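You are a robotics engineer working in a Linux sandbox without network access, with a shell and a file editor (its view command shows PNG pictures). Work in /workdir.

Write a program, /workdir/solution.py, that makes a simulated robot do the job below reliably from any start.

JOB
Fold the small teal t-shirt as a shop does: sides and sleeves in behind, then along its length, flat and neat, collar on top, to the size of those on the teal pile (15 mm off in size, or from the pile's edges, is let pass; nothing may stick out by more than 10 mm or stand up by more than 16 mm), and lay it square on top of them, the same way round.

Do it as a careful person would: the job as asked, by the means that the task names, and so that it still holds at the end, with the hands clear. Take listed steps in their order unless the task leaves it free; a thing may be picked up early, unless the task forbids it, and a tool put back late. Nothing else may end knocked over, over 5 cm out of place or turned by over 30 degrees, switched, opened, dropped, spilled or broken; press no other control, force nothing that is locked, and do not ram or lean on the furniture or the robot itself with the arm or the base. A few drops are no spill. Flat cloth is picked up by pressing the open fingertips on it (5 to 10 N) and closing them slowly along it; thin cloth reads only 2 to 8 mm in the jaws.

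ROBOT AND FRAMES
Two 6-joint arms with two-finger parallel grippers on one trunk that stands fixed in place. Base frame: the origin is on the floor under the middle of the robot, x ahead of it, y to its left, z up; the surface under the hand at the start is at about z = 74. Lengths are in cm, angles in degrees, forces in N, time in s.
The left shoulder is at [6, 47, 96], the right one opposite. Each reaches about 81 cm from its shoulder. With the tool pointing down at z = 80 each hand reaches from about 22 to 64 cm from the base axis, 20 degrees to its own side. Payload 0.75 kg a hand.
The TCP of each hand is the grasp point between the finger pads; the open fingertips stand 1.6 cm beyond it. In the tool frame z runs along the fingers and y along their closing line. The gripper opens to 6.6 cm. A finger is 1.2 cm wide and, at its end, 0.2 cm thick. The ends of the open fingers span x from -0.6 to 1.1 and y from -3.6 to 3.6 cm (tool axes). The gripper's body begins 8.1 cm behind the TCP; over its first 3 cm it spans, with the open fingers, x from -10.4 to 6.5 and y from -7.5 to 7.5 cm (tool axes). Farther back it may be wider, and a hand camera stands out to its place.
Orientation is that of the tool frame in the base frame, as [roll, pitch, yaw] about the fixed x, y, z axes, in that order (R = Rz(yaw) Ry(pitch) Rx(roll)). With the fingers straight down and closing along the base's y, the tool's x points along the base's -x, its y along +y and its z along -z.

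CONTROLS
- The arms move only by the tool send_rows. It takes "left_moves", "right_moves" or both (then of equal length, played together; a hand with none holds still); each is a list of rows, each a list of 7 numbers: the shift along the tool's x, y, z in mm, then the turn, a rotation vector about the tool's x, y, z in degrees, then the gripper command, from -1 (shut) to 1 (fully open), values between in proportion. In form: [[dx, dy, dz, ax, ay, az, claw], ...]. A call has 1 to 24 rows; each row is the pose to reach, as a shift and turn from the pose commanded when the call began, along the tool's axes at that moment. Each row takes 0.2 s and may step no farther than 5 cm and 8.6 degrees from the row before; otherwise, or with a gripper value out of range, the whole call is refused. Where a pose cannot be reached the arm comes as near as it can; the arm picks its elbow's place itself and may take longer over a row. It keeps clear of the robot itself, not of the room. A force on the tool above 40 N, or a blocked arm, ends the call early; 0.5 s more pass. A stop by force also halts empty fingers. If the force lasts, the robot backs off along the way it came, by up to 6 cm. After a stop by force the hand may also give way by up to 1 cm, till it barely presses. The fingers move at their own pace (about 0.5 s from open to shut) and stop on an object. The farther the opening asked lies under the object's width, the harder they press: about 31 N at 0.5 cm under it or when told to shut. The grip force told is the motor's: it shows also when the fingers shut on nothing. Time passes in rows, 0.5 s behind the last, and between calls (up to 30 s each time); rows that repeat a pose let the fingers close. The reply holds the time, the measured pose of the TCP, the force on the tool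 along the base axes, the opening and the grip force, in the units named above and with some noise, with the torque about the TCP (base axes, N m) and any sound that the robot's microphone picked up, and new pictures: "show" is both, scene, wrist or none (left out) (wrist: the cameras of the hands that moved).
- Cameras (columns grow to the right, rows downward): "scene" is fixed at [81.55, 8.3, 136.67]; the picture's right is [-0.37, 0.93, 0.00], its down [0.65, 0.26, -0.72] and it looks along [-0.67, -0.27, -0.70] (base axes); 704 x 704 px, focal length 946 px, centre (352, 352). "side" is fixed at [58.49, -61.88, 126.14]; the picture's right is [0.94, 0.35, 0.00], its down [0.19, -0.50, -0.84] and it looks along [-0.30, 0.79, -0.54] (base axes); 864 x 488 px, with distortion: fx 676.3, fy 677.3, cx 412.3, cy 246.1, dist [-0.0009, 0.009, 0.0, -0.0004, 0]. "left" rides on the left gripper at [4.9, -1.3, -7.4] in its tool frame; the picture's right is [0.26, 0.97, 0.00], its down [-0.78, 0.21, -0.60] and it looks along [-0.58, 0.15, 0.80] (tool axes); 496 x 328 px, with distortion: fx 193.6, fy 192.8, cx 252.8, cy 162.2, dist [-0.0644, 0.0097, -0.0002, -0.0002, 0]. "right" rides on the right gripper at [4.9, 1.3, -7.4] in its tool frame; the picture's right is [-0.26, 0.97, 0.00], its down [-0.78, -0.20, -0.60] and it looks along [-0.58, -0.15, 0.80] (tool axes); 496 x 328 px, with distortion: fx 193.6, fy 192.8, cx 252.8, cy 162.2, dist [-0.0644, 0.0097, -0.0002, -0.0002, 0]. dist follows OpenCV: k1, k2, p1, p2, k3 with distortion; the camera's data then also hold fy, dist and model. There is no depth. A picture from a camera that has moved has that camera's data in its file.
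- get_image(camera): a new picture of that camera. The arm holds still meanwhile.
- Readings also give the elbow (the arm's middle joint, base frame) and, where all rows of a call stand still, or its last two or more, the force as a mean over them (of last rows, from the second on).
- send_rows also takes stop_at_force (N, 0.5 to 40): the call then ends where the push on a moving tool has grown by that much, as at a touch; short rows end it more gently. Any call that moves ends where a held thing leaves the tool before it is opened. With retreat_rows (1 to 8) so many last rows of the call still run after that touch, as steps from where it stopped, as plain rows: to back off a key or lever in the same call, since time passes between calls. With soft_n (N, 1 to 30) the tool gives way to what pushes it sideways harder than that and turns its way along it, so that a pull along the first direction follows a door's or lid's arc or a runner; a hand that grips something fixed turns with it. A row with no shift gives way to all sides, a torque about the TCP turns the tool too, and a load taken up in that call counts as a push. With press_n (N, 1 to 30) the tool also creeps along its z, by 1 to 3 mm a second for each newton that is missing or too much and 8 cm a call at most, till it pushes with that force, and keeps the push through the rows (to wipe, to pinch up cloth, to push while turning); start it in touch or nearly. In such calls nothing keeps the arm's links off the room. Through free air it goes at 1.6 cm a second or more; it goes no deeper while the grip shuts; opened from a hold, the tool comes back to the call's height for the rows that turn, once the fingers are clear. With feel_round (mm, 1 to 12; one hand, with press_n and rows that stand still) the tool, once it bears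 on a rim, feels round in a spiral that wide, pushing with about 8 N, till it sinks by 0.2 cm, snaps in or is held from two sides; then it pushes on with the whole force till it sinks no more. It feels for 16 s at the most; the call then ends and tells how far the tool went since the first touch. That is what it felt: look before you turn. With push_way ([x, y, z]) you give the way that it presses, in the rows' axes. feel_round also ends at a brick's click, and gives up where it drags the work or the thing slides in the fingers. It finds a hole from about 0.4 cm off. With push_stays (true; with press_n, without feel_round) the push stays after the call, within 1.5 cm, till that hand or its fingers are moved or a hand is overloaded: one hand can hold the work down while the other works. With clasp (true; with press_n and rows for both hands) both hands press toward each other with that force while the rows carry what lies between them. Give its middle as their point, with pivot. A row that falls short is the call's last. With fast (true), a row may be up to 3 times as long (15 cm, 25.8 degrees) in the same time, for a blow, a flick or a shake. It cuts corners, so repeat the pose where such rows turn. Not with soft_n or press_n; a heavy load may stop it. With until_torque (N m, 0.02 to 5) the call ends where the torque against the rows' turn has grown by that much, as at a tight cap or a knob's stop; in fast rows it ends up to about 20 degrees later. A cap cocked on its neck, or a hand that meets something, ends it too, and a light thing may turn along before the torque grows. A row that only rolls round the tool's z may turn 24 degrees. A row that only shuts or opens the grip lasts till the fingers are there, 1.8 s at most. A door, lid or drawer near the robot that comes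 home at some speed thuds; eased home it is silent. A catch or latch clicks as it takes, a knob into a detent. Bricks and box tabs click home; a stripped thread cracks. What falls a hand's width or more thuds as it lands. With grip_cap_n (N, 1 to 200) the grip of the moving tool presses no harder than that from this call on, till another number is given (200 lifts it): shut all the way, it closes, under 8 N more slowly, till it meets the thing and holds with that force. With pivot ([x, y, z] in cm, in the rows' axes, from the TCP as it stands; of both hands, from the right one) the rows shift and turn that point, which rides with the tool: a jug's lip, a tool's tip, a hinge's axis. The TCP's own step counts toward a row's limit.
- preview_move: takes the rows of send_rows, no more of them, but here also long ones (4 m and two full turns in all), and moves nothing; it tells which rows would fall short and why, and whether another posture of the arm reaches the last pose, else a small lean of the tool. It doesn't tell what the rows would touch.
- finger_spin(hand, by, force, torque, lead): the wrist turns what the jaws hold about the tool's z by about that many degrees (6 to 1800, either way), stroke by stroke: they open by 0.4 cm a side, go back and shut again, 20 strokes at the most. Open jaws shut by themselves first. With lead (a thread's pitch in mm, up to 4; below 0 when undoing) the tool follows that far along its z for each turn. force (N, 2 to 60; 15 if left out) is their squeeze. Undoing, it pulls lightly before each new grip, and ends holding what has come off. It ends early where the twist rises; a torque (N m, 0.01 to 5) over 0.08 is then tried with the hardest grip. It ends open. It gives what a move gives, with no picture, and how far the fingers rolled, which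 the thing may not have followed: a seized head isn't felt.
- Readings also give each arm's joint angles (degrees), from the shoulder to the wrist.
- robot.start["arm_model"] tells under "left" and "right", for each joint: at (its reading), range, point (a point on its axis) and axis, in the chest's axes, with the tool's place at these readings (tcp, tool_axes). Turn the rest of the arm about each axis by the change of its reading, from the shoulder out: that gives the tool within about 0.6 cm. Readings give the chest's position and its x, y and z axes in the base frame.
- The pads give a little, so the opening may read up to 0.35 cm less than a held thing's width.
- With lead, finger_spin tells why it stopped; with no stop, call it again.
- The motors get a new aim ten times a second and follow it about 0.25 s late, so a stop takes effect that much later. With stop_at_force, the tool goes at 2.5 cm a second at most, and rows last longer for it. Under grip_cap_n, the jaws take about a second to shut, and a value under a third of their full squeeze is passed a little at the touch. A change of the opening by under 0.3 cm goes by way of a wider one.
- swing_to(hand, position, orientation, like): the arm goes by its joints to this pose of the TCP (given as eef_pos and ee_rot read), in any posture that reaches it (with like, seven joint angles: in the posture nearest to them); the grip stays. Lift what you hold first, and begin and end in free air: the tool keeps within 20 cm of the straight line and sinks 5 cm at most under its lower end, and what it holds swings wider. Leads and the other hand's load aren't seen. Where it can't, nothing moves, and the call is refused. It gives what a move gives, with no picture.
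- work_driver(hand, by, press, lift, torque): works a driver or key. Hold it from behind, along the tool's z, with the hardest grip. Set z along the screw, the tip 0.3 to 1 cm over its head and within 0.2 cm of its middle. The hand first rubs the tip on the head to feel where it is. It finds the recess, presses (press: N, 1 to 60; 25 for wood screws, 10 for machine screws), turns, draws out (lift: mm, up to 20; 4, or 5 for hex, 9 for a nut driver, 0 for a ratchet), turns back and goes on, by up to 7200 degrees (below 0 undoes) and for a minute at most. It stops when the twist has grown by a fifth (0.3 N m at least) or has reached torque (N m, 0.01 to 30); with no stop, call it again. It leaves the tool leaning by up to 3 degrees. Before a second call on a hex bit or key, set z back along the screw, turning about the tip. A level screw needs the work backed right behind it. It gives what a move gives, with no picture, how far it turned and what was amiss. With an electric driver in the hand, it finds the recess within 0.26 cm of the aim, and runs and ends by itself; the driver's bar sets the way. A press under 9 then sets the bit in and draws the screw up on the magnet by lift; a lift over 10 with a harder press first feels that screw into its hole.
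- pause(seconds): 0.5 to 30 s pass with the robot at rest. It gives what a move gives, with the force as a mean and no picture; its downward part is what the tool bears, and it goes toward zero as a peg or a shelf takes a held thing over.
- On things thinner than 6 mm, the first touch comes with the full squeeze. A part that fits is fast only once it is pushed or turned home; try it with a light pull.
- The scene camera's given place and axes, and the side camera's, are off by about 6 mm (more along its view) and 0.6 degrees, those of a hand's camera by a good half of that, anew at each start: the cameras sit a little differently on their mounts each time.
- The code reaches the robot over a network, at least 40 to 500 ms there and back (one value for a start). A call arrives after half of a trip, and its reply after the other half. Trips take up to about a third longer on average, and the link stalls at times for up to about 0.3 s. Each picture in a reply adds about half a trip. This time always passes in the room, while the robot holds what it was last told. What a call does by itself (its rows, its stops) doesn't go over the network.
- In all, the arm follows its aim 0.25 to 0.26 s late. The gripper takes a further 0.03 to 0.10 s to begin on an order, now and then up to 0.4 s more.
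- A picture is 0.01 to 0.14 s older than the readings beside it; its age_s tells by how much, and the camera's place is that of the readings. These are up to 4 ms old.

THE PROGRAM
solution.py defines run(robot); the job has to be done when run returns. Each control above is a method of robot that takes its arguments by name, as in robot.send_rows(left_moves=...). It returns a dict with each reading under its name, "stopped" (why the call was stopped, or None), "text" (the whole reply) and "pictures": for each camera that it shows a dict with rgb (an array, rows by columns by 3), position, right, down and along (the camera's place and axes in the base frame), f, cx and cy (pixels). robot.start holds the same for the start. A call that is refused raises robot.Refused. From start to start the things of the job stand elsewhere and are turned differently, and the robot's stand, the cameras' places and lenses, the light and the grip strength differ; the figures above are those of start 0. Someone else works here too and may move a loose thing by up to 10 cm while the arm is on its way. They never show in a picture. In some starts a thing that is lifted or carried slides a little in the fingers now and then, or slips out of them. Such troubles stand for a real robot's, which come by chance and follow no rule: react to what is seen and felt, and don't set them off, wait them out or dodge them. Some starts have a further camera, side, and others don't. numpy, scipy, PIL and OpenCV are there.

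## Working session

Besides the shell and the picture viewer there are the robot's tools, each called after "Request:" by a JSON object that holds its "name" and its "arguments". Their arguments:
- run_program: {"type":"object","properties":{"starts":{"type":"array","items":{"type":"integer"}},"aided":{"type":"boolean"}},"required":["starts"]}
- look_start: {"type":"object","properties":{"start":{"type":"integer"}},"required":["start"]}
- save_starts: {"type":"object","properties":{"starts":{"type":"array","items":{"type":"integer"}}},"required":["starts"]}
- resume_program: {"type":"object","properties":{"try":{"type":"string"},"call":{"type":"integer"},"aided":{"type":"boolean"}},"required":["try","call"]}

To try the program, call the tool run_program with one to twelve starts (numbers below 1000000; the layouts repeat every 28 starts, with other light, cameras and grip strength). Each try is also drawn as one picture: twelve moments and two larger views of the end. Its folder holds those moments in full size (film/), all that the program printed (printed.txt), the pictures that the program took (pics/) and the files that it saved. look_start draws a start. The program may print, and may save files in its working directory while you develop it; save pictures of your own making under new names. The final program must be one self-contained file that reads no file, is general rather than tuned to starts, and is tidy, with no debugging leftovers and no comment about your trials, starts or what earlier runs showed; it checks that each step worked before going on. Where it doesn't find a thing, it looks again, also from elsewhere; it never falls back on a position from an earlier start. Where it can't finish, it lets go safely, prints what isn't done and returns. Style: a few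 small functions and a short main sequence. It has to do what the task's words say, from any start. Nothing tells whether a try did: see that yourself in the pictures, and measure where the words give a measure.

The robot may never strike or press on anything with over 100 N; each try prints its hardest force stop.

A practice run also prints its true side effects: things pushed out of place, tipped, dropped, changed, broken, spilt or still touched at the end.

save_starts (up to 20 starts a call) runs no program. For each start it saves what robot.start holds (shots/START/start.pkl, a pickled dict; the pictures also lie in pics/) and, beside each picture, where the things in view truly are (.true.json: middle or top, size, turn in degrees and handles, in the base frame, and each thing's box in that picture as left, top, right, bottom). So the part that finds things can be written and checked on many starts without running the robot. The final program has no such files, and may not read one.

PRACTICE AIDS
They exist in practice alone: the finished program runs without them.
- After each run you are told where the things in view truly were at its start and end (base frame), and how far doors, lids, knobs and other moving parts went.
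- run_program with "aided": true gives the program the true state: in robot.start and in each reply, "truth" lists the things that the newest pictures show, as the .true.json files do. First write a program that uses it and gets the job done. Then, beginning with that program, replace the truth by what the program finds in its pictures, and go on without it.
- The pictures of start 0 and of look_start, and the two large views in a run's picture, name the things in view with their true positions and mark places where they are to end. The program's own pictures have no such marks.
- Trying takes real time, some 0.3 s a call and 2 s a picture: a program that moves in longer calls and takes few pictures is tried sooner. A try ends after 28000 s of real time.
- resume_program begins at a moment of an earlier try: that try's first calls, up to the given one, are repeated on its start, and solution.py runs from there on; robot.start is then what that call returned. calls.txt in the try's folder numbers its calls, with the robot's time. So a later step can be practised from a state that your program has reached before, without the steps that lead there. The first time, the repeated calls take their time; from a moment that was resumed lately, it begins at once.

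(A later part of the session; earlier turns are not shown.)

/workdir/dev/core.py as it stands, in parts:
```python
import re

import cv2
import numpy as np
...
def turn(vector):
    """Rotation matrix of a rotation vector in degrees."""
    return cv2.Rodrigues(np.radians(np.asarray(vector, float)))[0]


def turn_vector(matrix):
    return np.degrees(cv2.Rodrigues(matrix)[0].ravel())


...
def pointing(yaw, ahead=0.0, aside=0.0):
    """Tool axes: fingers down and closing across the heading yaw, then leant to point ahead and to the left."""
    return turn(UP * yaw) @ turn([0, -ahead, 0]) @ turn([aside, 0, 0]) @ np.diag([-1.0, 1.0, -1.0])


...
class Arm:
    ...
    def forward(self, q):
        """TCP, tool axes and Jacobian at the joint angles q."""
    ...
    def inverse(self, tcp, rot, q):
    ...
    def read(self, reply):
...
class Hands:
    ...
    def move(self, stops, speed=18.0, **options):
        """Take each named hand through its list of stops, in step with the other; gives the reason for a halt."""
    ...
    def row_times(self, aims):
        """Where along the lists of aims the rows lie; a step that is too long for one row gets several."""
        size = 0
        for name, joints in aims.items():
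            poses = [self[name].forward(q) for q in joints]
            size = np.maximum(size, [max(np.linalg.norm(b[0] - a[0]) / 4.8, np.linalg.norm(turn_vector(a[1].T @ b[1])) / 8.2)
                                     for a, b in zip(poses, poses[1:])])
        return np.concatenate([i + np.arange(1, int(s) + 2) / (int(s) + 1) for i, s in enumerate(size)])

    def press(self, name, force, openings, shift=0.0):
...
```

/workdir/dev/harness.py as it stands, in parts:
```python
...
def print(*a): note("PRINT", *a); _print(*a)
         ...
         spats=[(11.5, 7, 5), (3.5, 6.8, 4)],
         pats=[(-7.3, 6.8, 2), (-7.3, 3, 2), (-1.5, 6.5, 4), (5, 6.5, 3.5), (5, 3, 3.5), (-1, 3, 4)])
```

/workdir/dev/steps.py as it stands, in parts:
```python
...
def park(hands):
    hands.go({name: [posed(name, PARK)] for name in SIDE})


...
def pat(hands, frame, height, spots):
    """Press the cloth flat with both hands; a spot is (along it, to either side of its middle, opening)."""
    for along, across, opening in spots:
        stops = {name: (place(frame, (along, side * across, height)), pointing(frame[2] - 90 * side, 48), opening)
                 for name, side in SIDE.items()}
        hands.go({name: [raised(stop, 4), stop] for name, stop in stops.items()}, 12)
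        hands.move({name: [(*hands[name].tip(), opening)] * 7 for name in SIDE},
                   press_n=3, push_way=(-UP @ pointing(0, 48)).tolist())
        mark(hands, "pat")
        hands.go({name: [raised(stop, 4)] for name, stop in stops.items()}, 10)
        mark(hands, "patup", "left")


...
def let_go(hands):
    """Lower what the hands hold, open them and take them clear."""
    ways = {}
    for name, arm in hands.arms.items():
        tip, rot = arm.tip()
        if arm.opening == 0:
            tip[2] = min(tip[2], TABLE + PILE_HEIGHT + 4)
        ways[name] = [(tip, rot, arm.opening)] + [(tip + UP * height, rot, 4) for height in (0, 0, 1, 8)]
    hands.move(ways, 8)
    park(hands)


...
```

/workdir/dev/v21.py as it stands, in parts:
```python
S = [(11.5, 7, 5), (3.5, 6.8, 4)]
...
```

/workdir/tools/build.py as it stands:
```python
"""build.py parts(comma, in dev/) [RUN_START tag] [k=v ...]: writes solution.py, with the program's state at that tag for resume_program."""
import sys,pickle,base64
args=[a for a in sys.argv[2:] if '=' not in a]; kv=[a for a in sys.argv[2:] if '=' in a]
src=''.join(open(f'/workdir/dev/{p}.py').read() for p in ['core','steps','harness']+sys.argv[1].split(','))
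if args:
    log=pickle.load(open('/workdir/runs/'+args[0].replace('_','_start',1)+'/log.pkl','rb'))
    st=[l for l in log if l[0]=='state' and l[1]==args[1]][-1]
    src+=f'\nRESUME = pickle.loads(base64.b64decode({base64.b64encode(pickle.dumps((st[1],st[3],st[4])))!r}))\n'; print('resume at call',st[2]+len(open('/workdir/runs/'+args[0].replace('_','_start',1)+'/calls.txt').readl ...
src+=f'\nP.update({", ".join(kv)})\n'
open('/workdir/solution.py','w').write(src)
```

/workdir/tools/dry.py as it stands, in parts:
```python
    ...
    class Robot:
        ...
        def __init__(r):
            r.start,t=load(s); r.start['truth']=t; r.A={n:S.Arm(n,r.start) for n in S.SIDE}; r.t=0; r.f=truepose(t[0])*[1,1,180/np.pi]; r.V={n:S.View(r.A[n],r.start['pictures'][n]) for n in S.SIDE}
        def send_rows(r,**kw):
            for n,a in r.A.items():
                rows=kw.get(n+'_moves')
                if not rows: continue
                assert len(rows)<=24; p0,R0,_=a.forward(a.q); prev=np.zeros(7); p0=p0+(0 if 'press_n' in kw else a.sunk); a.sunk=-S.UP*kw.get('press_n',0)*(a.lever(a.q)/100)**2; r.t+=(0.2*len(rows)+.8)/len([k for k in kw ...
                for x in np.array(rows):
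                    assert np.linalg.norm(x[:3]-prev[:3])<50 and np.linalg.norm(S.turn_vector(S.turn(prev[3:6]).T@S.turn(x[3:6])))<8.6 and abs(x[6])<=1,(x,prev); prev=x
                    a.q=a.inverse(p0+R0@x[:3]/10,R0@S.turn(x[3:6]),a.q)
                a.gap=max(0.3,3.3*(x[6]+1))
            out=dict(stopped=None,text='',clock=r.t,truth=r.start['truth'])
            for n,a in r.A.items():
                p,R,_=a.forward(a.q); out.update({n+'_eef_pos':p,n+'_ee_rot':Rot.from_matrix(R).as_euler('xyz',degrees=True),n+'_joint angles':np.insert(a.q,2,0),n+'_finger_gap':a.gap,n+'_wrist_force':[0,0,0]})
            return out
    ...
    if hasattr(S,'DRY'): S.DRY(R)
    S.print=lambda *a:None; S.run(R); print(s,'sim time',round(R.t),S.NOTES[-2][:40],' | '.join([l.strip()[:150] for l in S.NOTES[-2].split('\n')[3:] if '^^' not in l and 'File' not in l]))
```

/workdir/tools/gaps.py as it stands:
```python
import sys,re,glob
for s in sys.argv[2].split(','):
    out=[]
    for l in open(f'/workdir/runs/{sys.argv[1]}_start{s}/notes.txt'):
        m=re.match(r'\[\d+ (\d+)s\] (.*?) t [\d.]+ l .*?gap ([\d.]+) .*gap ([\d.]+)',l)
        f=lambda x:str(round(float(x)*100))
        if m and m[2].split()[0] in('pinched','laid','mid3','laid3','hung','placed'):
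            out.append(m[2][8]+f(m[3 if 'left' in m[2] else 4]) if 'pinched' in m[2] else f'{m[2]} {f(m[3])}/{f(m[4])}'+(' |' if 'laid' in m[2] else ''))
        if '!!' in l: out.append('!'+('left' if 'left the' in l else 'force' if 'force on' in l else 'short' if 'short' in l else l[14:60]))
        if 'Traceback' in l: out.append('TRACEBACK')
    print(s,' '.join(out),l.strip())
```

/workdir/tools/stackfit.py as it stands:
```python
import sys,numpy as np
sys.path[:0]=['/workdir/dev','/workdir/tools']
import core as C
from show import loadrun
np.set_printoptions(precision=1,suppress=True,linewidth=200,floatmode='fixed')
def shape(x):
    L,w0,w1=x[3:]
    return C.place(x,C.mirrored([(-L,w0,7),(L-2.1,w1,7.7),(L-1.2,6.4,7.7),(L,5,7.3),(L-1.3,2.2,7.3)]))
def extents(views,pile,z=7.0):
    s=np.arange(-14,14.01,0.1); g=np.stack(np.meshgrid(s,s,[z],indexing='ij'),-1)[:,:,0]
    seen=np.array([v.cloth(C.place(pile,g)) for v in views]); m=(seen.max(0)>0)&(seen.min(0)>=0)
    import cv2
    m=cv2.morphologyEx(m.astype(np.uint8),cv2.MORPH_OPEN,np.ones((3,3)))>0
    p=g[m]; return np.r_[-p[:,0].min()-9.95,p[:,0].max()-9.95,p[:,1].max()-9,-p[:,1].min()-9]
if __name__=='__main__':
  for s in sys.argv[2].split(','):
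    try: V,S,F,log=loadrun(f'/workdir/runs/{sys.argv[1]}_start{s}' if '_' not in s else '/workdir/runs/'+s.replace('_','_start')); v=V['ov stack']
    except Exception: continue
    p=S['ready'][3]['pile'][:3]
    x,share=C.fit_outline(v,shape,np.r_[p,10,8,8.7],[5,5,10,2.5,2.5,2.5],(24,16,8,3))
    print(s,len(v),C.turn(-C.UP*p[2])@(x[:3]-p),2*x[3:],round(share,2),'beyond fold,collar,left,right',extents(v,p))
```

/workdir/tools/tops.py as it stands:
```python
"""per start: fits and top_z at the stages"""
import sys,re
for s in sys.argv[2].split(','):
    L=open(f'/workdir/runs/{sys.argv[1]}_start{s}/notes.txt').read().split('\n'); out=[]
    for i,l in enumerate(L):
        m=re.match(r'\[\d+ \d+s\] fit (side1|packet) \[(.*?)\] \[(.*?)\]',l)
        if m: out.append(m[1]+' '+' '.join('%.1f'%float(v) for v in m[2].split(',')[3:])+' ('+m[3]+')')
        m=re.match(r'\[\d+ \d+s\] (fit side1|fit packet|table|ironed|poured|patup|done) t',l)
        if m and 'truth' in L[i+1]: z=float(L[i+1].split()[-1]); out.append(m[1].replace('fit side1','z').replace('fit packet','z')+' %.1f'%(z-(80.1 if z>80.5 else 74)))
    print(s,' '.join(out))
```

```bash
cd /workdir && python - <<'E'
s=open('dev/steps.py').read()
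def rep(a,b,n=1):
    global s
    assert s.count(a)==n,(a,s.count(a)); s=s.replace(a,b)
rep("90 * side, 48), opening)","90 * side, 42), opening)")
rep("pointing(0, 48)","pointing(0, 42)")
rep('''    hands.move(ways, 8)
    park(hands)
''','''    with suppress(Trouble):
        hands.move(ways, 8)
        park(hands)
''')
open('dev/steps.py','w').write(s)
s=open('dev/core.py').read()
rep("import re\n","import re\nfrom contextlib import suppress\n")
rep('''        size = 0
        for name, joints in aims.items():
            poses = [self[name].forward(q) for q in joints]
            size = np.maximum(size, [max(np.linalg.norm(b[0] - a[0]) / 4.8, np.linalg.norm(turn_vector(a[1].T @ b[1])) / 8.2)
                                     for a, b in zip(poses, poses[1:])])
        return np.concatenate([i + np.arange(1, int(s) + 2) / (int(s) + 1) for i, s in enumerate(size)])
''','''        sizes = []
        for name, joints in aims.items():
            tcps, rots, _ = zip(*[self[name].forward(q) for q in joints])
            sizes += [np.linalg.norm(np.diff(tcps, axis=0), axis=1) / 4.8, np.abs(np.diff(joints[:, 3])) / 12,
                      [np.linalg.norm(turn_vector(a.T @ b)) / 8.2 for a, b in zip(rots, rots[1:])]]
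        counts = np.max(sizes, axis=0).astype(int) + 1
        return np.concatenate([i + np.arange(1, count + 1) / count for i, count in enumerate(counts)])
''')
open('dev/core.py','w').write(s)
h=open('dev/harness.py').read()
h=h.replace('pats=[(-7.3, 6.8, 2), (-7.3, 3, 2), (-1.5, 6.5, 4), (5, 6.5, 3.5), (5, 3, 3.5), (-1, 3, 4)]','pats=[(-7.3, 7, 2), (-7.3, 3.2, 2), (-1.5, 6.7, 4), (5, 6.7, 3.5), (5, 3.2, 3.5), (-1, 3.2, 4)]')
open('dev/harness.py','w').write(h)
d=open('tools/dry.py').read()
d=d.replace("a.q=a.inverse(p0+R0@x[:3]/10,R0@S.turn(x[3:6]),a.q)","a.q=a.inverse(p0+R0@x[:3]/10,R0@S.turn(x[3:6]),a.q); r.Q.setdefault(n,[]).append(a.q)")
d=d.replace("r.t=0; r.f","r.t=0; r.Q={}; r.f")
d=d.replace("print(s,'sim time',round(R.t),","print(s,'t',round(R.t),*[f\"{n[0]} margin {np.minimum(np.min(q,0)-R.A[n].limits[:,0],R.A[n].limits[:,1]-np.max(q,0)).round().astype(int)} q5 {np.min(q,0)[4]:.0f}\" for n,q in R.Q.items()],")
open('tools/dry.py','w').write(d)
E
cat > dev/v22.py <<'E'
W = dict(cfold=9.9, hfold=9.2); D = dict(hdip=4.5); B = dict(qz=0.6, qv=9.2); T = dict(qalong=[4, -4.5])
VAR = {27: {**W, **D}, 15: {**W, **D, **B}, 24: {**D}, 20: {**D, **B}, 4: {**W, **D, **T}, 22: {**W, **D, **B},
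       13: {**W, **D}, 12: {**W, **T, "hdip": 6}, 11: {**B, "hdip": 6}, 19: {**W, "hdip": 6}, 23: {**W, **B, "hdip": 6}, 7: {**W, "hdip": 3.5, "hb": 1.9}}
E
python tools/build.py v22 && (python tools/dry.py 27 15 24 20 4 22 > /tmp/d1.txt & python tools/dry.py 13 12 11 19 23 7 > /tmp/d2.txt; wait; cat /tmp/d1.txt /tmp/d2.txt)
```

```text
27 t 494 l margin [99  0 34 77 14 40] q5 24 r margin [98  0 28 76 14 13] q5 13 [310 14s]       pile [[32.7, -47.5, 79.1 
15 t 496 l margin [99  0 34 77 14 40] q5 18 r margin [98  0 34 77 14 26] q5 21 [310 14s]       pile [[42.1, -48.8, 79.1 
24 t 494 l margin [99  0 34 77 14 40] q5 18 r margin [98  0 34 77 14 30] q5 21 [310 14s]       pile [[43.6, -45.5, 79.1 
20 t 486 l margin [99  0 34 76 14 39] q5 25 r margin [98  0 28 76 14 14] q5 13 [308 14s]       pile [[31.5, -41.1, 79.1 
4 t 492 l margin [99  0 34 77 14 40] q5 24 r margin [98  0 33 76 14 16] q5 21 [314 14s]       pile [[33.9, -37.0, 79.1 
22 t 496 l margin [99  0 34 77 14 40] q5 22 r margin [98  0 32 78 14 20] q5 15 [310 14s]       pile [[34.7, -52.2, 79.1 
13 t 494 l margin [99  0 34 77 14 40] q5 17 r margin [98  0 34 77 14 33] q5 22 [310 14s]       pile [[44.8, -47.9, 79.1 
12 t 491 l margin [99  0 34 76 14 39] q5 15 r margin [97  0 34 76 13 34] q5 22 [314 13s]       pile [[45.5, -37.9, 79.1 
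11 t 486 l margin [99  0 34 77 14 40] q5 24 r margin [97  0 28 76 14 10] q5 13 [307 14s]       pile [[29.6, -37.3, 79.1 
19 t 508 l margin [99  0 34 77 14 40] q5 25 r margin [97  0 28 76 14 10] q5 13 [318 14s]       pile [[30.1, -37.5, 79.1 
23 t 485 l margin [99  0 34 77 14 40] q5 24 r margin [97  0 28 76 14 13] q5 13 [307 14s]       pile [[39.6, -36.6, 79.1 
7 t 492 l margin [99  0 34 77 14 40] q5 17 r margin [98  0 34 76 14 25] q5 21 [310 14s]       pile [[40.0, -40.5, 79.1 
```

Request:
{"name": "run_program", "arguments": {"starts": [55,71,108,132,144,190,209,236,263,299,331,343], "aided": true}}

```text
start 55: the program ran to its end; ended at 556 s after 280 calls; force stops 0; side effects: none; picture: runs/022_start55/film.png
truly, at the start (base frame, cm): small teal t-shirt middle [39.9, -12.0, 74.2], its own corners (two of the hem, then the upper outer ends) [[19.9, -27.8, 74.2], [18.9, 2.4, 74.3], [49.2, 11.4, 74.3], [50.8, -34.6, 74.3]], the middle of its top edge [57.9, -11.4, 74.2], 100% lying open; folded teal t-shirt middle [32.7, -47.5, 79.1], turned -72.0 degrees; folded teal t-shirt middle [32.0, -47.3, 77.0], turned -71.0 degrees; folded teal t-shirt middle [32.8, -47.6, 75.0], turned -74.0 degrees
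truly, at the end (base frame, cm): small teal t-shirt middle [33.7, -47.4, 81.1], its own corners (two of the hem, then the upper outer ends) [[40.6, -37.4, 80.6], [44.6, -50.3, 80.7], [36.4, -42.1, 80.7], [37.5, -50.9, 81.7]], the middle of its top edge [43.4, -45.6, 80.5], 29% lying open; folded teal t-shirt middle [34.3, -46.7, 79.1], turned -73.0 degrees; folded teal t-shirt middle [33.7, -46.4, 77.0], turned -71.0 degrees; folded teal t-shirt middle [34.1, -46.3, 75.0], turned -72.0 degrees

start 71: the program ran to its end; ended at 551 s after 280 calls; force stops 0; side effects: none; picture: runs/022_start71/film.png
truly, at the start (base frame, cm): small teal t-shirt middle [45.1, -7.7, 74.2], its own corners (two of the hem, then the upper outer ends) [[25.5, -23.9, 74.2], [23.8, 6.2, 74.3], [53.8, 15.9, 74.3], [56.5, -30.1, 74.3]], the middle of its top edge [63.1, -6.6, 74.2], 100% lying open; folded teal t-shirt middle [42.1, -48.8, 79.1], turned -121.0 degrees; folded teal t-shirt middle [41.1, -48.5, 77.0], turned -119.0 degrees; folded teal t-shirt middle [41.3, -49.1, 75.0], turned -122.0 degrees
truly, at the end (base frame, cm): small teal t-shirt middle [42.6, -49.3, 81.0], its own corners (two of the hem, then the upper outer ends) [[55.0, -47.9, 80.0], [47.7, -58.4, 80.8], [47.0, -48.4, 80.6], [43.7, -53.0, 81.0]], the middle of its top edge [50.8, -54.4, 80.6], 31% lying open; folded teal t-shirt middle [42.9, -49.7, 79.1], turned -122.0 degrees; folded teal t-shirt middle [42.0, -49.2, 77.0], turned -122.0 degrees; folded teal t-shirt middle [42.2, -49.8, 75.0], turned -124.0 degrees

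start 108: the program ran to its end; ended at 499 s after 291 calls; force stops 0; side effects: none; picture: runs/022_start108/film.png
truly, at the start (base frame, cm): small teal t-shirt middle [47.1, -8.6, 74.2], its own corners (two of the hem, then the upper outer ends) [[27.4, -24.7, 74.2], [25.8, 5.4, 74.2], [56.0, 14.9, 74.3], [58.3, -31.1, 74.3]], the middle of its top edge [65.1, -7.7, 74.2], 100% lying open; folded teal t-shirt middle [43.6, -45.5, 79.1], turned -107.0 degrees; folded teal t-shirt middle [42.8, -45.4, 77.0], turned -106.0 degrees; folded teal t-shirt middle [43.2, -46.1, 75.0], turned -108.0 degrees
truly, at the end (base frame, cm): small teal t-shirt middle [41.7, -45.3, 81.3], its own corners (two of the hem, then the upper outer ends) [[51.3, -44.7, 80.7], [46.5, -52.1, 80.8], [47.0, -42.2, 81.2], [44.0, -50.9, 82.1]], the middle of its top edge [51.2, -48.5, 80.3], 27% lying open; folded teal t-shirt middle [42.6, -45.6, 79.1], turned -110.0 degrees; folded teal t-shirt middle [41.8, -45.4, 77.0], turned -108.0 degrees; folded teal t-shirt middle [42.0, -45.8, 75.0], turned -109.0 degrees

start 132: the program ran to its end; ended at 448 s after 272 calls; force stops 0; side effects: none; picture: runs/022_start132/film.png
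truly, at the start (base frame, cm): small teal t-shirt middle [42.3, -2.2, 74.2], its own corners (two of the hem, then the upper outer ends) [[21.4, -16.7, 74.2], [22.2, 13.4, 74.3], [53.0, 20.5, 74.3], [51.8, -25.5, 74.3]], the middle of its top edge [60.3, -2.7, 74.2], 100% lying open; folded teal t-shirt middle [31.5, -41.1, 79.1], turned -97.0 degrees; folded teal t-shirt middle [30.9, -41.0, 77.0], turned -96.0 degrees; folded teal t-shirt middle [31.3, -41.6, 75.0], turned -99.0 degrees
truly, at the end (base frame, cm): small teal t-shirt middle [31.0, -40.8, 81.2], its own corners (two of the hem, then the upper outer ends) [[40.5, -36.5, 81.0], [38.8, -48.4, 80.7], [36.6, -37.8, 81.0], [33.2, -45.0, 81.3]], the middle of its top edge [40.8, -42.3, 80.2], 29% lying open; folded teal t-shirt middle [31.4, -40.4, 79.1], turned -98.0 degrees; folded teal t-shirt middle [30.8, -40.3, 77.0], turned -97.0 degrees; folded teal t-shirt middle [31.4, -40.5, 75.0], turned -98.0 degrees

start 144: the program ran to its end; ended at 437 s after 278 calls; force stops 0; side effects: none; picture: runs/022_start144/film.png
truly, at the start (base frame, cm): small teal t-shirt middle [41.0, 2.0, 74.2], its own corners (two of the hem, then the upper outer ends) [[20.6, -13.2, 74.2], [20.4, 16.9, 74.3], [50.9, 25.1, 74.3], [51.2, -20.9, 74.3]], the middle of its top edge [59.0, 2.1, 74.2], 100% lying open; folded teal t-shirt middle [33.9, -37.0, 79.1], turned -102.0 degrees; folded teal t-shirt middle [33.2, -36.9, 77.0], turned -101.0 degrees; folded teal t-shirt middle [33.6, -37.5, 75.0], turned -104.0 degrees
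truly, at the end (base frame, cm): small teal t-shirt middle [33.5, -37.0, 81.2], its own corners (two of the hem, then the upper outer ends) [[42.8, -35.3, 80.7], [41.2, -45.8, 80.5], [38.7, -34.6, 81.2], [35.1, -41.9, 81.4]], the middle of its top edge [42.8, -39.3, 80.3], 28% lying open; folded teal t-shirt middle [34.2, -37.1, 79.1], turned -106.0 degrees; folded teal t-shirt middle [33.5, -37.0, 77.0], turned -104.0 degrees; folded teal t-shirt middle [33.8, -37.4, 75.0], turned -106.0 degrees

start 190: the program ran to its end; ended at 525 s after 282 calls; force stops 0; side effects: none; picture: runs/022_start190/film.png
truly, at the start (base frame, cm): small teal t-shirt middle [47.0, -10.9, 74.2], its own corners (two of the hem, then the upper outer ends) [[24.9, -23.5, 74.2], [28.3, 6.4, 74.2], [59.6, 10.9, 74.3], [54.4, -34.9, 74.3]], the middle of its top edge [64.9, -12.9, 74.2], 100% lying open; folded teal t-shirt middle [34.7, -52.2, 79.1], turned -90.0 degrees; folded teal t-shirt middle [34.2, -52.2, 77.0], turned -89.0 degrees; folded teal t-shirt middle [34.8, -52.8, 75.0], turned -91.0 degrees
truly, at the end (base frame, cm): small teal t-shirt middle [34.6, -52.4, 81.1], its own corners (two of the hem, then the upper outer ends) [[44.3, -45.5, 80.0], [42.5, -58.6, 80.5], [39.8, -52.1, 80.7], [38.1, -54.8, 81.3]], the middle of its top edge [44.5, -52.5, 80.3], 30% lying open; folded teal t-shirt middle [35.0, -52.3, 79.1], turned -93.0 degrees; folded teal t-shirt middle [34.5, -52.1, 77.0], turned -92.0 degrees; folded teal t-shirt middle [34.8, -52.1, 75.0], turned -92.0 degrees

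start 209: the program ran to its end; ended at 538 s after 286 calls; force stops 0; side effects: none; picture: runs/022_start209/film.png
truly, at the start (base frame, cm): small teal t-shirt middle [44.9, -12.0, 74.2], its own corners (two of the hem, then the upper outer ends) [[24.9, -27.8, 74.2], [23.9, 2.4, 74.3], [54.2, 11.4, 74.3], [55.8, -34.6, 74.3]], the middle of its top edge [62.9, -11.4, 74.2], 100% lying open; folded teal t-shirt middle [44.8, -47.9, 79.1], turned -93.0 degrees; folded teal t-shirt middle [44.2, -47.9, 77.0], turned -92.0 degrees; folded teal t-shirt middle [44.7, -48.4, 75.0], turned -95.0 degrees
truly, at the end (base frame, cm): small teal t-shirt middle [44.1, -47.7, 81.1], its own corners (two of the hem, then the upper outer ends) [[53.5, -40.6, 80.0], [52.8, -54.9, 80.8], [49.1, -45.0, 81.0], [48.1, -52.5, 81.5]], the middle of its top edge [53.5, -48.5, 80.3], 28% lying open; folded teal t-shirt middle [44.7, -48.0, 79.1], turned -97.0 degrees; folded teal t-shirt middle [44.2, -47.8, 77.0], turned -95.0 degrees; folded teal t-shirt middle [44.5, -47.8, 75.0], turned -95.0 degrees

start 236: the program ran to its end; ended at 494 s after 299 calls; force stops 0; side effects: none; picture: runs/022_start236/film.png
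truly, at the start (base frame, cm): small teal t-shirt middle [44.9, -2.0, 74.2], its own corners (two of the hem, then the upper outer ends) [[24.9, -17.8, 74.2], [23.9, 12.4, 74.3], [54.2, 21.4, 74.3], [55.8, -24.6, 74.3]], the middle of its top edge [62.9, -1.4, 74.2], 100% lying open; folded teal t-shirt middle [45.5, -37.9, 79.1], turned -71.0 degrees; folded teal t-shirt middle [44.9, -37.7, 77.0], turned -70.0 degrees; folded teal t-shirt middle [45.7, -38.0, 75.0], turned -72.0 degrees
truly, at the end (base frame, cm): small teal t-shirt middle [44.1, -38.3, 81.1], its own corners (two of the hem, then the upper outer ends) [[50.2, -31.5, 80.8], [54.4, -40.3, 80.5], [46.0, -33.4, 81.0], [48.2, -40.6, 81.4]], the middle of its top edge [54.2, -36.3, 80.3], 29% lying open; folded teal t-shirt middle [45.5, -38.0, 79.1], turned -74.0 degrees; folded teal t-shirt middle [44.9, -37.7, 77.0], turned -73.0 degrees; folded teal t-shirt middle [45.2, -37.9, 75.0], turned -73.0 degrees

start 263: the program ran to its end; ended at 596 s after 326 calls; force stops 0; side effects: none; picture: runs/022_start263/film.png
truly, at the start (base frame, cm): small teal t-shirt middle [40.7, 2.9, 74.2], its own corners (two of the hem, then the upper outer ends) [[20.6, -12.6, 74.2], [19.8, 17.5, 74.2], [50.2, 26.2, 74.3], [51.3, -19.9, 74.3]], the middle of its top edge [58.7, 3.4, 74.2], 100% lying open; folded teal t-shirt middle [29.6, -37.3, 79.1], turned -96.0 degrees; folded teal t-shirt middle [29.0, -37.3, 77.0], turned -94.0 degrees; folded teal t-shirt middle [29.6, -37.9, 75.0], turned -97.0 degrees
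truly, at the end (base frame, cm): small teal t-shirt middle [31.0, -38.4, 81.2], its own corners (two of the hem, then the upper outer ends) [[39.3, -34.2, 80.7], [38.7, -45.7, 80.5], [36.1, -35.0, 80.8], [33.6, -44.0, 81.7]], the middle of its top edge [40.7, -42.0, 80.2], 29% lying open; folded teal t-shirt middle [31.5, -37.5, 79.1], turned -99.0 degrees; folded teal t-shirt middle [30.9, -37.4, 77.0], turned -97.0 degrees; folded teal t-shirt middle [31.3, -37.7, 75.0], turned -98.0 degrees
Not done: the shirt lies 1.7 cm off the pile's edges and 2 degrees askew.

start 299: the program ran to its end; ended at 543 s after 306 calls; force stops 0; side effects: none; picture: runs/022_start299/film.png
truly, at the start (base frame, cm): small teal t-shirt middle [39.9, -7.0, 74.2], its own corners (two of the hem, then the upper outer ends) [[19.9, -22.8, 74.2], [18.9, 7.4, 74.3], [49.2, 16.4, 74.3], [50.8, -29.6, 74.3]], the middle of its top edge [57.9, -6.4, 74.2], 100% lying open; folded teal t-shirt middle [30.1, -37.5, 79.1], turned -89.0 degrees; folded teal t-shirt middle [29.5, -37.4, 77.0], turned -88.0 degrees; folded teal t-shirt middle [30.2, -38.0, 75.0], turned -90.0 degrees
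truly, at the end (base frame, cm): small teal t-shirt middle [31.0, -37.8, 81.2], its own corners (two of the hem, then the upper outer ends) [[38.9, -34.3, 80.8], [39.7, -43.0, 80.9], [37.1, -35.8, 81.2], [32.9, -41.7, 81.4]], the middle of its top edge [41.0, -37.7, 80.3], 29% lying open; folded teal t-shirt middle [31.9, -37.4, 79.1], turned -91.0 degrees; folded teal t-shirt middle [31.4, -37.3, 77.0], turned -90.0 degrees; folded teal t-shirt middle [31.9, -37.6, 75.0], turned -91.0 degrees

start 331: the program ran to its end; ended at 597 s after 285 calls; force stops 0; side effects: none; picture: runs/022_start331/film.png
truly, at the start (base frame, cm): small teal t-shirt middle [47.4, 5.2, 74.2], its own corners (two of the hem, then the upper outer ends) [[27.6, -10.8, 74.2], [26.2, 19.3, 74.3], [56.3, 28.7, 74.3], [58.6, -17.3, 74.3]], the middle of its top edge [65.4, 6.1, 74.2], 100% lying open; folded teal t-shirt middle [39.6, -36.6, 79.1], turned -54.0 degrees; folded teal t-shirt middle [38.9, -37.6, 77.0], turned -53.0 degrees; folded teal t-shirt middle [39.7, -37.5, 75.0], turned -55.0 degrees
truly, at the end (base frame, cm): small teal t-shirt middle [39.6, -36.6, 81.2], its own corners (two of the hem, then the upper outer ends) [[44.1, -27.1, 80.5], [49.3, -35.1, 80.8], [41.0, -32.9, 80.6], [44.8, -38.0, 81.6]], the middle of its top edge [48.1, -31.3, 80.4], 29% lying open; folded teal t-shirt middle [40.4, -36.4, 79.1], turned -56.0 degrees; folded teal t-shirt middle [39.6, -37.2, 77.0], turned -54.0 degrees; folded teal t-shirt middle [40.0, -37.0, 75.0], turned -56.0 degrees

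start 343: the program ran to its end; ended at 496 s after 300 calls; force stops 0; side effects: none; picture: runs/022_start343/film.png
truly, at the start (base frame, cm): small teal t-shirt middle [44.9, -7.0, 74.2], its own corners (two of the hem, then the upper outer ends) [[24.9, -22.8, 74.2], [23.9, 7.4, 74.3], [54.2, 16.4, 74.3], [55.8, -29.6, 74.3]], the middle of its top edge [62.9, -6.4, 74.2], 100% lying open; folded teal t-shirt middle [40.0, -40.5, 79.1], turned -106.0 degrees; folded teal t-shirt middle [39.2, -40.4, 77.0], turned -105.0 degrees; folded teal t-shirt middle [39.6, -41.1, 75.0], turned -108.0 degrees
truly, at the end (base frame, cm): small teal t-shirt middle [38.4, -39.8, 81.1], its own corners (two of the hem, then the upper outer ends) [[48.0, -36.8, 80.6], [41.9, -49.8, 81.2], [43.6, -39.3, 80.6], [41.4, -45.0, 81.1]], the middle of its top edge [48.5, -42.4, 80.3], 31% lying open; folded teal t-shirt middle [39.5, -40.6, 79.1], turned -109.0 degrees; folded teal t-shirt middle [38.7, -40.4, 77.0], turned -108.0 degrees; folded teal t-shirt middle [39.0, -40.7, 75.0], turned -109.0 degrees
```

```bash
cd /workdir; S=55,71,108,132,144,190,209,236,263,299,331,343; python tools/gaps.py 022 $S; python tools/tops.py 022 $S | sed 's/patup //g'; python tools/stackfit.py 022 $S; grep -n "!!" runs/022_start*/notes.txt | cut -c1-220; python tools/skew.py 022 $S 'poured,squeezed,patted' | sed 's/ \+/ /g'; NOFIT=1 python tools/show.py /tmp/a.png 4 420 022 $S 'fr:ov stack@-14,14,-14,14,7.7' 2>&1 | tail -3
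```

```text
55 r21 l17 laid 17/21 | l21 r21 laid 21/21 | l32 r32 laid3 28/32 | l73 r70 hung 66/66 placed 70/66 [280 2835s] end
71 r23 l17 laid 11/23 | l21 r23 laid 23/23 | l21 r27 laid3 19/25 | l86 r68 hung 72/65 placed 74/65 [280 2901s] end
108 r22 l0 l19 laid 19/22 | l22 r24 laid 22/24 | l30 r35 laid3 27/30 | l65 r78 hung 62/73 placed 62/73 [291 2682s] end
132 r23 l16 laid 14/23 | l22 r20 laid 22/19 | l30 r43 laid3 28/28 | l72 r58 hung 68/56 placed 70/56 [272 2660s] end
144 r22 l22 laid 18/22 | l22 r22 laid 22/22 | l33 r26 laid3 30/26 | l74 r59 hung 70/55 placed 70/55 [278 2471s] end
190 r25 l22 laid 18/25 | l55 r22 laid 17/22 | l28 r44 laid3 26/44 | l88 r82 hung 74/73 placed 77/73 [282 2743s] end
209 r21 l23 laid 21/21 | l23 r23 laid 23/23 | l40 r21 laid3 38/19 | l80 r88 hung 71/82 placed 76/82 [286 2841s] end
236 r23 l15 laid 11/23 | l23 r23 laid 23/23 | l27 r38 !short laid3 27/38 | l80 r84 hung 76/72 placed 80/72 [299 2620s] end
263 r20 l18 laid 18/20 | l20 r18 laid 22/16 | l40 r24 laid3 38/22 | l72 r62 hung 68/60 placed 68/60 [326 2835s] end
299 r22 l20 laid 20/24 | l25 r22 laid 25/20 | l34 r32 laid3 27/29 | l106 r74 hung 77/70 placed 80/70 [306 2667s] end
331 r22 l0 !left l25 laid 22/25 | l22 !short r22 laid 18/18 | l43 r36 laid3 25/36 | l76 r79 hung 68/76 placed 68/76 [285 3043s] end
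343 r23 l21 laid 21/21 | l21 !short !short !short r279 !short !short !short r330 !short r23 laid 21/23 | l19 r29 laid3 17/27 | l78 r84 hung 73/73 placed 76/73 [300 2713s] end
55 side1 9.1 8.9 7.7 8.3 (0.99) z 2.2 2.2 2.2 packet 9.7 8.6 9.4 (0.82) z 3.4 poured 3.1 3.0 3.0 2.8 2.8 2.8 2.8 done 2.8
71 side1 9.2 9.0 8.9 8.9 (0.99) z 2.3 2.3 2.3 packet 9.6 9.2 9.3 (0.9) z 3.4 poured 3.1 3.2 3.1 2.9 2.6 2.7 2.8 done 2.8
108 side1 7.8 8.6 7.6 8.4 (0.99) z 2.3 2.3 2.3 packet 9.6 8.1 8.7 (0.86) z 3.2 poured 4.1 4.0 3.9 3.6 3.6 3.2 3.0 done 3.0
132 side1 8.2 8.6 7.7 8.5 (1.0) z 2.9 2.5 2.3 packet 9.6 8.3 8.6 (0.92) z 3.7 poured 3.2 3.2 3.2 3.0 3.0 3.0 3.1 done 3.1
144 side1 8.8 8.5 8.0 8.8 (0.99) z 2.1 2.1 2.1 packet 9.7 8.2 9.3 (0.83) z 4.4 poured 3.1 2.9 3.0 2.8 2.7 2.7 2.7 done 2.6
190 side1 8.9 8.8 8.2 9.4 (0.98) z 3.6 3.6 3.6 packet 9.6 8.9 9.6 (0.88) z 3.5 poured 3.7 3.5 3.5 3.2 3.0 2.6 2.6 done 2.6
209 side1 8.0 8.6 8.0 8.6 (0.94) z 3.2 4.0 3.2 packet 9.6 8.4 8.8 (0.81) z 4.0 poured 3.2 3.1 3.0 2.8 2.9 2.9 2.9 done 2.9
236 side1 9.1 8.7 8.2 8.6 (0.99) z 2.6 2.5 2.3 packet 9.6 8.6 9.0 (0.84) z 3.3 poured 3.6 3.4 3.4 3.2 3.0 2.8 2.8 done 2.8
263 side1 7.3 8.4 7.7 8.5 (1.0) z 2.5 2.4 2.4 packet 9.5 8.1 8.7 (0.89) z 3.8 poured 3.2 3.1 3.1 2.8 2.9 2.8 2.8 done 2.9
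299 side1 8.9 8.9 7.9 9.1 (0.98) z 2.7 2.6 2.7 packet 9.6 8.8 9.0 (0.86) z 3.7 poured 3.2 3.2 3.2 3.1 2.9 2.8 2.9 done 2.9
331 side1 8.2 8.8 8.7 9.5 (0.97) z 2.9 2.9 2.9 packet 9.6 8.6 9.3 (0.82) z 3.9 poured 3.3 3.3 3.2 3.0 3.0 3.0 3.0 done 3.0
343 side1 8.8 8.4 7.8 8.8 (0.99) z 2.8 2.7 2.1 packet 9.4 8.5 8.8 (0.86) z 3.8 poured 3.5 3.3 3.2 2.9 2.8 2.8 2.8 done 2.8
55 4 [-0.1 -0.5 -1.3] [20.4 17.4 19.3] 0.83 beyond fold,collar,left,right [ 0.2 -0.3 -0.2  0.8]
71 4 [0.1 0.3 0.2] [20.4 18.5 19.3] 0.87 beyond fold,collar,left,right [-0.0  0.2  0.8  0.0]
108 8 [-0.3  0.3 -0.8] [20.5 15.8 17.9] 0.9 beyond fold,collar,left,right [ 0.8 -0.3 -0.0 -0.5]
132 4 [ 0.2 -0.3 -0.6] [20.5 16.0 19.3] 0.89 beyond fold,collar,left,right [-0.0  0.3 -0.2  0.8]
144 4 [-0.3 -0.0  1.3] [20.0 16.6 19.2] 0.89 beyond fold,collar,left,right [ 0.4 -0.2 -0.0  0.5]
190 4 [0.1 0.1 0.4] [20.4 17.5 20.7] 0.83 beyond fold,collar,left,right [0.2 0.2 0.8 0.9]
209 4 [-0.2  0.5 -1.1] [20.0 15.9 19.9] 0.84 beyond fold,collar,left,right [ 0.3 -0.4  1.1  0.3]
236 8 [-0.6  0.3 -2.0] [20.5 17.1 18.5] 0.87 beyond fold,collar,left,right [ 0.9 -0.6  0.4 -0.1]
263 8 [ 0.5 -0.7 -2.5] [20.4 15.4 20.1] 0.81 beyond fold,collar,left,right [-0.1  0.6 -0.1  1.4]
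299 8 [-0.0 -0.3 -0.9] [20.2 17.3 19.5] 0.87 beyond fold,collar,left,right [ 0.4  0.1 -0.2  1.0]
331 4 [-0.0  0.4 -1.3] [20.2 17.6 18.3] 0.88 beyond fold,collar,left,right [ 0.5  0.0  0.4 -0.1]
343 8 [-0.6  0.4  2.7] [21.1 17.1 19.8] 0.96 beyond fold,collar,left,right [ 1.2 -0.2  1.3  0.2]
runs/022_start236/notes.txt:63:[134 1035s] !! None ['right hand out of reach, approached as far as the arm can: row 14 (row 14: joint 2 at its end (1 is at the shoulder); short by 0.8 cm and 2.0 degrees)']
runs/022_start331/notes.txt:21:[69 414s] !! stopped in row 3 (left hand): the held thing left the tool; the commanded pose is now the measured one []
runs/022_start331/notes.txt:42:[102 767s] !! None ["right hand out of reach, approached as far as the arm can: row 3 (row 3: the arm would meet the robot's body; short by 0.0 cm and 0.0 degrees)"]
runs/022_start343/notes.txt:34:[88 526s] !! None ["right hand out of reach, approached as far as the arm can: row 5 (row 5: the arm would meet the robot's body; short by 0.7 cm and 0.0 degrees)"]
runs/022_start343/notes.txt:35:[89 532s] !! None ["right hand out of reach, approached as far as the arm can: row 1 (row 1: the arm would meet the robot's body; short by 0.0 cm and 0.0 degrees)"]
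runs/022_start343/notes.txt:38:[91 544s] !! None ["right hand out of reach, approached as far as the arm can: row 1 (row 1: the arm would meet the robot's body; short by 0.0 cm and 0.0 degrees)"]
runs/022_start343/notes.txt:43:[97 597s] !! None ["right hand out of reach, approached as far as the arm can: row 6 (row 6: the arm would meet the robot's body; short by 0.7 cm and 0.0 degrees)"]
runs/022_start343/notes.txt:44:[98 604s] !! None ["right hand out of reach, approached as far as the arm can: row 1 (row 1: the arm would meet the robot's body; short by 0.0 cm and 0.0 degrees)"]
runs/022_start343/notes.txt:47:[100 617s] !! None ["right hand out of reach, approached as far as the arm can: row 1 (row 1: the arm would meet the robot's body; short by 0.0 cm and 0.0 degrees)"]
runs/022_start343/notes.txt:52:[107 686s] !! None ["right hand out of reach, approached as far as the arm can: row 3 (row 3: the arm would meet the robot's body; short by 0.0 cm and 0.0 degrees)"]
55 packet [ 37.4 10.8 177.3 9.6 9. 9.5] pile [ 35.5 -17.3 -5. ]
 poured L[-10.4 5.9 13.2] R[-9.9 -6.1 13.7] neck[ 8.2 -1.6 6.6] mid[-1.5 -0.5 7.3] hem[8. 7. 7.4][ 8. -6.3 6.8]
 squeezed L[4.2 9.6 5.5] R[ 4. -9.6 5.4] neck[ 8.2 -1.6 6.5] mid[-1.5 -0.4 7.3] hem[8. 7. 7.4][ 8. -6.3 7. ]
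 patted L[-1.2 3.5 10.8] R[-1.2 -3.5 11.2] neck[ 8.1 -1.6 6.4] mid[-1.6 -0.5 7.1] hem[7.9 7. 6.5][ 7.9 -6.4 6.7]
71 packet [ 37.6 11.1 176.3 9.6 9.8 9.2] pile [ 42.1 -17.2 19.7]
 poured L[-10.6 6.4 12.4] R[-9.9 -6.1 13.7] neck[9.3 0.6 6.5] mid[-0.4 0.3 7.2] hem[9.1 8.3 6. ][ 8.7 -4.5 7. ]
 squeezed L[4.1 9.2 6.7] R[ 3.8 -9.2 6.3] neck[9.3 0.4 6.3] mid[-0.3 0.2 7.2] hem[9.1 7.5 6.5][ 8.7 -4.5 7. ]
 patted L[-1.2 3.5 10.7] R[-1.4 -3.3 10.9] neck[9.2 0.4 6.6] mid[-0.4 0.3 7. ] hem[9.2 8.1 6. ][ 8.7 -4.5 6.8]
108 packet [ 37.8 11.6 177.8 9.5 8.4 9. ] pile [ 41.6 -17.3 20.7]
 poured L[-10.4 6.5 11.5] R[-9.8 -6. 13.7] neck[8.2 0.3 6.3] mid[-1.3 0.2 7.6] hem[7.3 4. 7. ][ 5.1 -4.9 7.3]
 squeezed L[4. 9.6 5.6] R[ 3.9 -9.5 5.3] neck[8.2 0.3 6.3] mid[-1.3 0.2 7.6] hem[7.3 4. 7.1][ 5.1 -4.9 7.2]
 patted L[-1.1 3.6 11.1] R[-1. -3.3 11.3] neck[8.5 0.2 6.3] mid[-1.4 0.2 7.3] hem[7.4 3.8 6.7][ 5.4 -4.7 6.8]
132 packet [ 37.4 11.3 176.4 9.6 8.8 9. ] pile [ 34.9 -16.8 -5.6]
 poured L[-10.7 5.8 12.9] R[-10. -6.1 13.7] neck[ 8.7 -0.8 6.4] mid[-1. -0.6 7.4] hem[7.4 5. 7.1][ 7.4 -6.4 6.7]
 squeezed L[3.9 9.3 7.2] R[ 4.1 -9.1 6.4] neck[ 8.7 -0.7 6.3] mid[-1. -0.6 7.4] hem[7.4 5. 7.1][ 7.5 -6.3 6.8]
 patted L[-1.1 3.4 11.6] R[-1.2 -3.2 11.6] neck[ 8.9 -0.7 6.3] mid[-1. -0.6 7.2] hem[7.7 5. 7. ][ 7.8 -6.9 6.7]
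144 packet [ 37.7 10.8 175.7 9.6 8.7 9.2] pile [ 37.6 -17.3 -2.6]
 poured L[-10.2 6. 13.6] R[-9.9 -6.1 13.7] neck[8.1 0. 6.3] mid[-1.5 -0.2 7.3] hem[6.8 3.9 6.9][ 8.1 -6.6 6.5]
 squeezed L[4.1 9.5 5.5] R[ 3.9 -9.6 5.5] neck[8.1 0. 6.3] mid[-1.5 -0.2 7.3] hem[6.8 3.9 6.9][ 8.1 -6.6 6.5]
 squeezed L[-4.4 9.7 5.4] R[-4.4 -9.6 5.5] neck[8.1 0. 6.3] mid[-1.5 -0.2 7.3] hem[6.8 3.9 6.9][ 8.1 -6.6 6.5]
 patted L[-0.9 3.4 11.6] R[-1.2 -3.3 11.4] neck[7.9 0. 6.3] mid[-1.6 -0.2 7.2] hem[6.9 4. 6.6][ 8.1 -6.7 6.4]
190 packet [ 37.6 10.5 177.7 9.5 9.6 9.6] pile [ 37.1 -17.1 -8.4]
 poured L[-10.4 5.8 13.3] R[-9.8 -5.9 13.8] neck[9.6 0.9 6.3] mid[-0.1 0.2 7.4] hem[8.9 7.4 5.8][ 7.7 -5.4 6.8]
 squeezed L[4. 9.2 6.6] R[ 4. -9.2 6.4] neck[9.7 0.9 6.3] mid[-0.1 0.1 7.4] hem[9. 7.1 5.9][ 7.7 -5.4 6.7]
 patted L[-1.4 3.6 10.3] R[-1. -3.3 11.4] neck[9.6 0.5 6.3] mid[-0.2 0.1 7.1] hem[9.1 7.4 6. ][ 8. -5.7 6.5]
209 packet [ 37.6 11.1 175. 9.5 8.4 9.6] pile [ 40.2 -16.8 18.9]
 poured L[-11.1 6.7 11.4] R[-9.6 -6. 13.8] neck[8.7 0.3 6.7] mid[-0.5 0.2 7.3] hem[7.3 8.2 6. ][ 8.9 -5.9 7. ]
 squeezed L[3.9 9.6 5.6] R[ 3.9 -9.7 5.4] neck[8.8 0.3 6.5] mid[-0.5 0.2 7.3] hem[7.3 7.7 6.1][ 8.9 -5.9 7. ]
 patted L[-1.4 3.6 10.2] R[-1.3 -3.3 11. ] neck[8.8 0.5 6.3] mid[-0.6 0.3 7.1] hem[7.9 8.3 6. ][ 8.9 -5.9 6.8]
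236 packet [ 37.4 11.2 179.7 9.6 9. 9.4] pile [ 39. -17.2 16.4]
 poured L[-10. 6.2 13. ] R[-9.8 -5.8 13.7] neck[ 8.8 -0. 6.3] mid[-1.4 0.4 7.4] hem[5.7 5.1 6.8][ 7.9 -4.3 6.6]
 squeezed L[4. 9.6 5.4] R[ 3.9 -9.7 5.4] neck[ 8.8 -0.1 6.3] mid[-1.4 0.4 7.4] hem[5.7 5.1 6.8][ 7.9 -4.3 6.6]
 squeezed L[-4.4 9.7 5.6] R[-4.6 -9.5 5.5] neck[ 8.8 -0.1 6.3] mid[-1.4 0.4 7.4] hem[5.7 5.1 6.8][ 7.9 -4.3 6.6]
 patted L[-1. 3.6 10.9] R[-1.3 -3.2 11.2] neck[ 8.7 -0.3 6.3] mid[-1.6 0.5 7.1] hem[6.2 5.3 6.8][ 7.9 -4.3 6.5]
263 packet [ 37.6 11.5 176.8 9.6 8.5 9. ] pile [ 35.4 -17.3 -5.7]
 poured L[-9.9 6. 13.8] R[-9.9 -5.9 13.9] neck[ 9.6 -2.7 6.2] mid[-0.5 -0.7 7.4] hem[6.9 4.6 7.2][ 8.1 -6.7 6.6]
 squeezed L[3.9 9.3 6.5] R[ 4. -9.2 6.7] neck[ 9.5 -2.6 6.3] mid[-0.5 -0.7 7.4] hem[6.9 4.6 7.2][ 8.3 -6.3 7.3]
 patted L[-1.2 3.4 11. ] R[-1.2 -3.4 11.5] neck[ 9.7 -2.8 6.2] mid[-0.5 -0.7 7.2] hem[7.1 4.6 6.7][ 8.3 -6.9 6.5]
299 packet [ 37.7 11.1 177.1 9.6 9.1 9.1] pile [ 35.3 -17. -4.9]
 poured L[-10.5 5.8 12.8] R[-9.8 -5.9 13.8] neck[ 8. -0.6 6.6] mid[-1.9 -0.6 7.4] hem[5.8 2.9 7.1][ 6.6 -5.5 7.7]
 squeezed L[4.3 9.6 5.6] R[ 4.1 -9.5 5.5] neck[ 7.9 -0.5 6.4] mid[-1.9 -0.6 7.4] hem[5.8 2.9 7.1][ 6.5 -5.2 7.8]
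 patted L[-1.3 3.4 10.9] R[-1.1 -3.3 11.5] neck[ 7.9 -0.2 6.3] mid[-1.9 -0.6 7.2] hem[5.8 3.1 6.9][ 6.9 -5.7 6.9]
331 packet [ 37.3 11.2 176.7 9.6 9.1 9.4] pile [ 35.8 -17.3 -4.3]
 poured L[-10.5 6. 12.9] R[-10. -6. 13.8] neck[9.1 0.1 6.3] mid[-0.8 0.3 7.5] hem[7.9 5.3 6.6][ 7.7 -4. 7.1]
 squeezed L[4.1 9.2 6.8] R[ 4.1 -9.2 6.4] neck[ 9.1 -0. 6.3] mid[-0.8 0.2 7.5] hem[7.9 5.2 6.7][ 7.7 -4.1 7.1]
 patted L[-1.2 3.7 10.8] R[-1.2 -3.4 11.5] neck[ 9.1 -0.1 6.4] mid[-0.9 0.2 7.2] hem[8.2 5.6 6.5][ 8. -3.9 6.8]
343 packet [ 37.9 11.5 175.1 9.3 9.1 8.8] pile [ 39.5 -17.5 17.3]
 poured L[-10.3 6.1 12.6] R[-9.8 -5.8 13.7] neck[8.7 1.5 6.3] mid[-1.4 0.7 7.4] hem[6.5 6.6 7. ][ 4.8 -7.1 7.4]
 squeezed L[4.2 9.7 5.6] R[ 3.9 -9.6 5.3] neck[8.8 1.5 6.3] mid[-1.4 0.7 7.4] hem[6.6 6.4 7.2][ 4.8 -7.1 7.4]
 patted L[-1.1 3.8 10.5] R[-1.5 -3.3 11.2] neck[9. 1.7 6.3] mid[-1.5 0.7 7.1] hem[6.6 6.8 6.6][ 5.3 -7.5 7.2]
```

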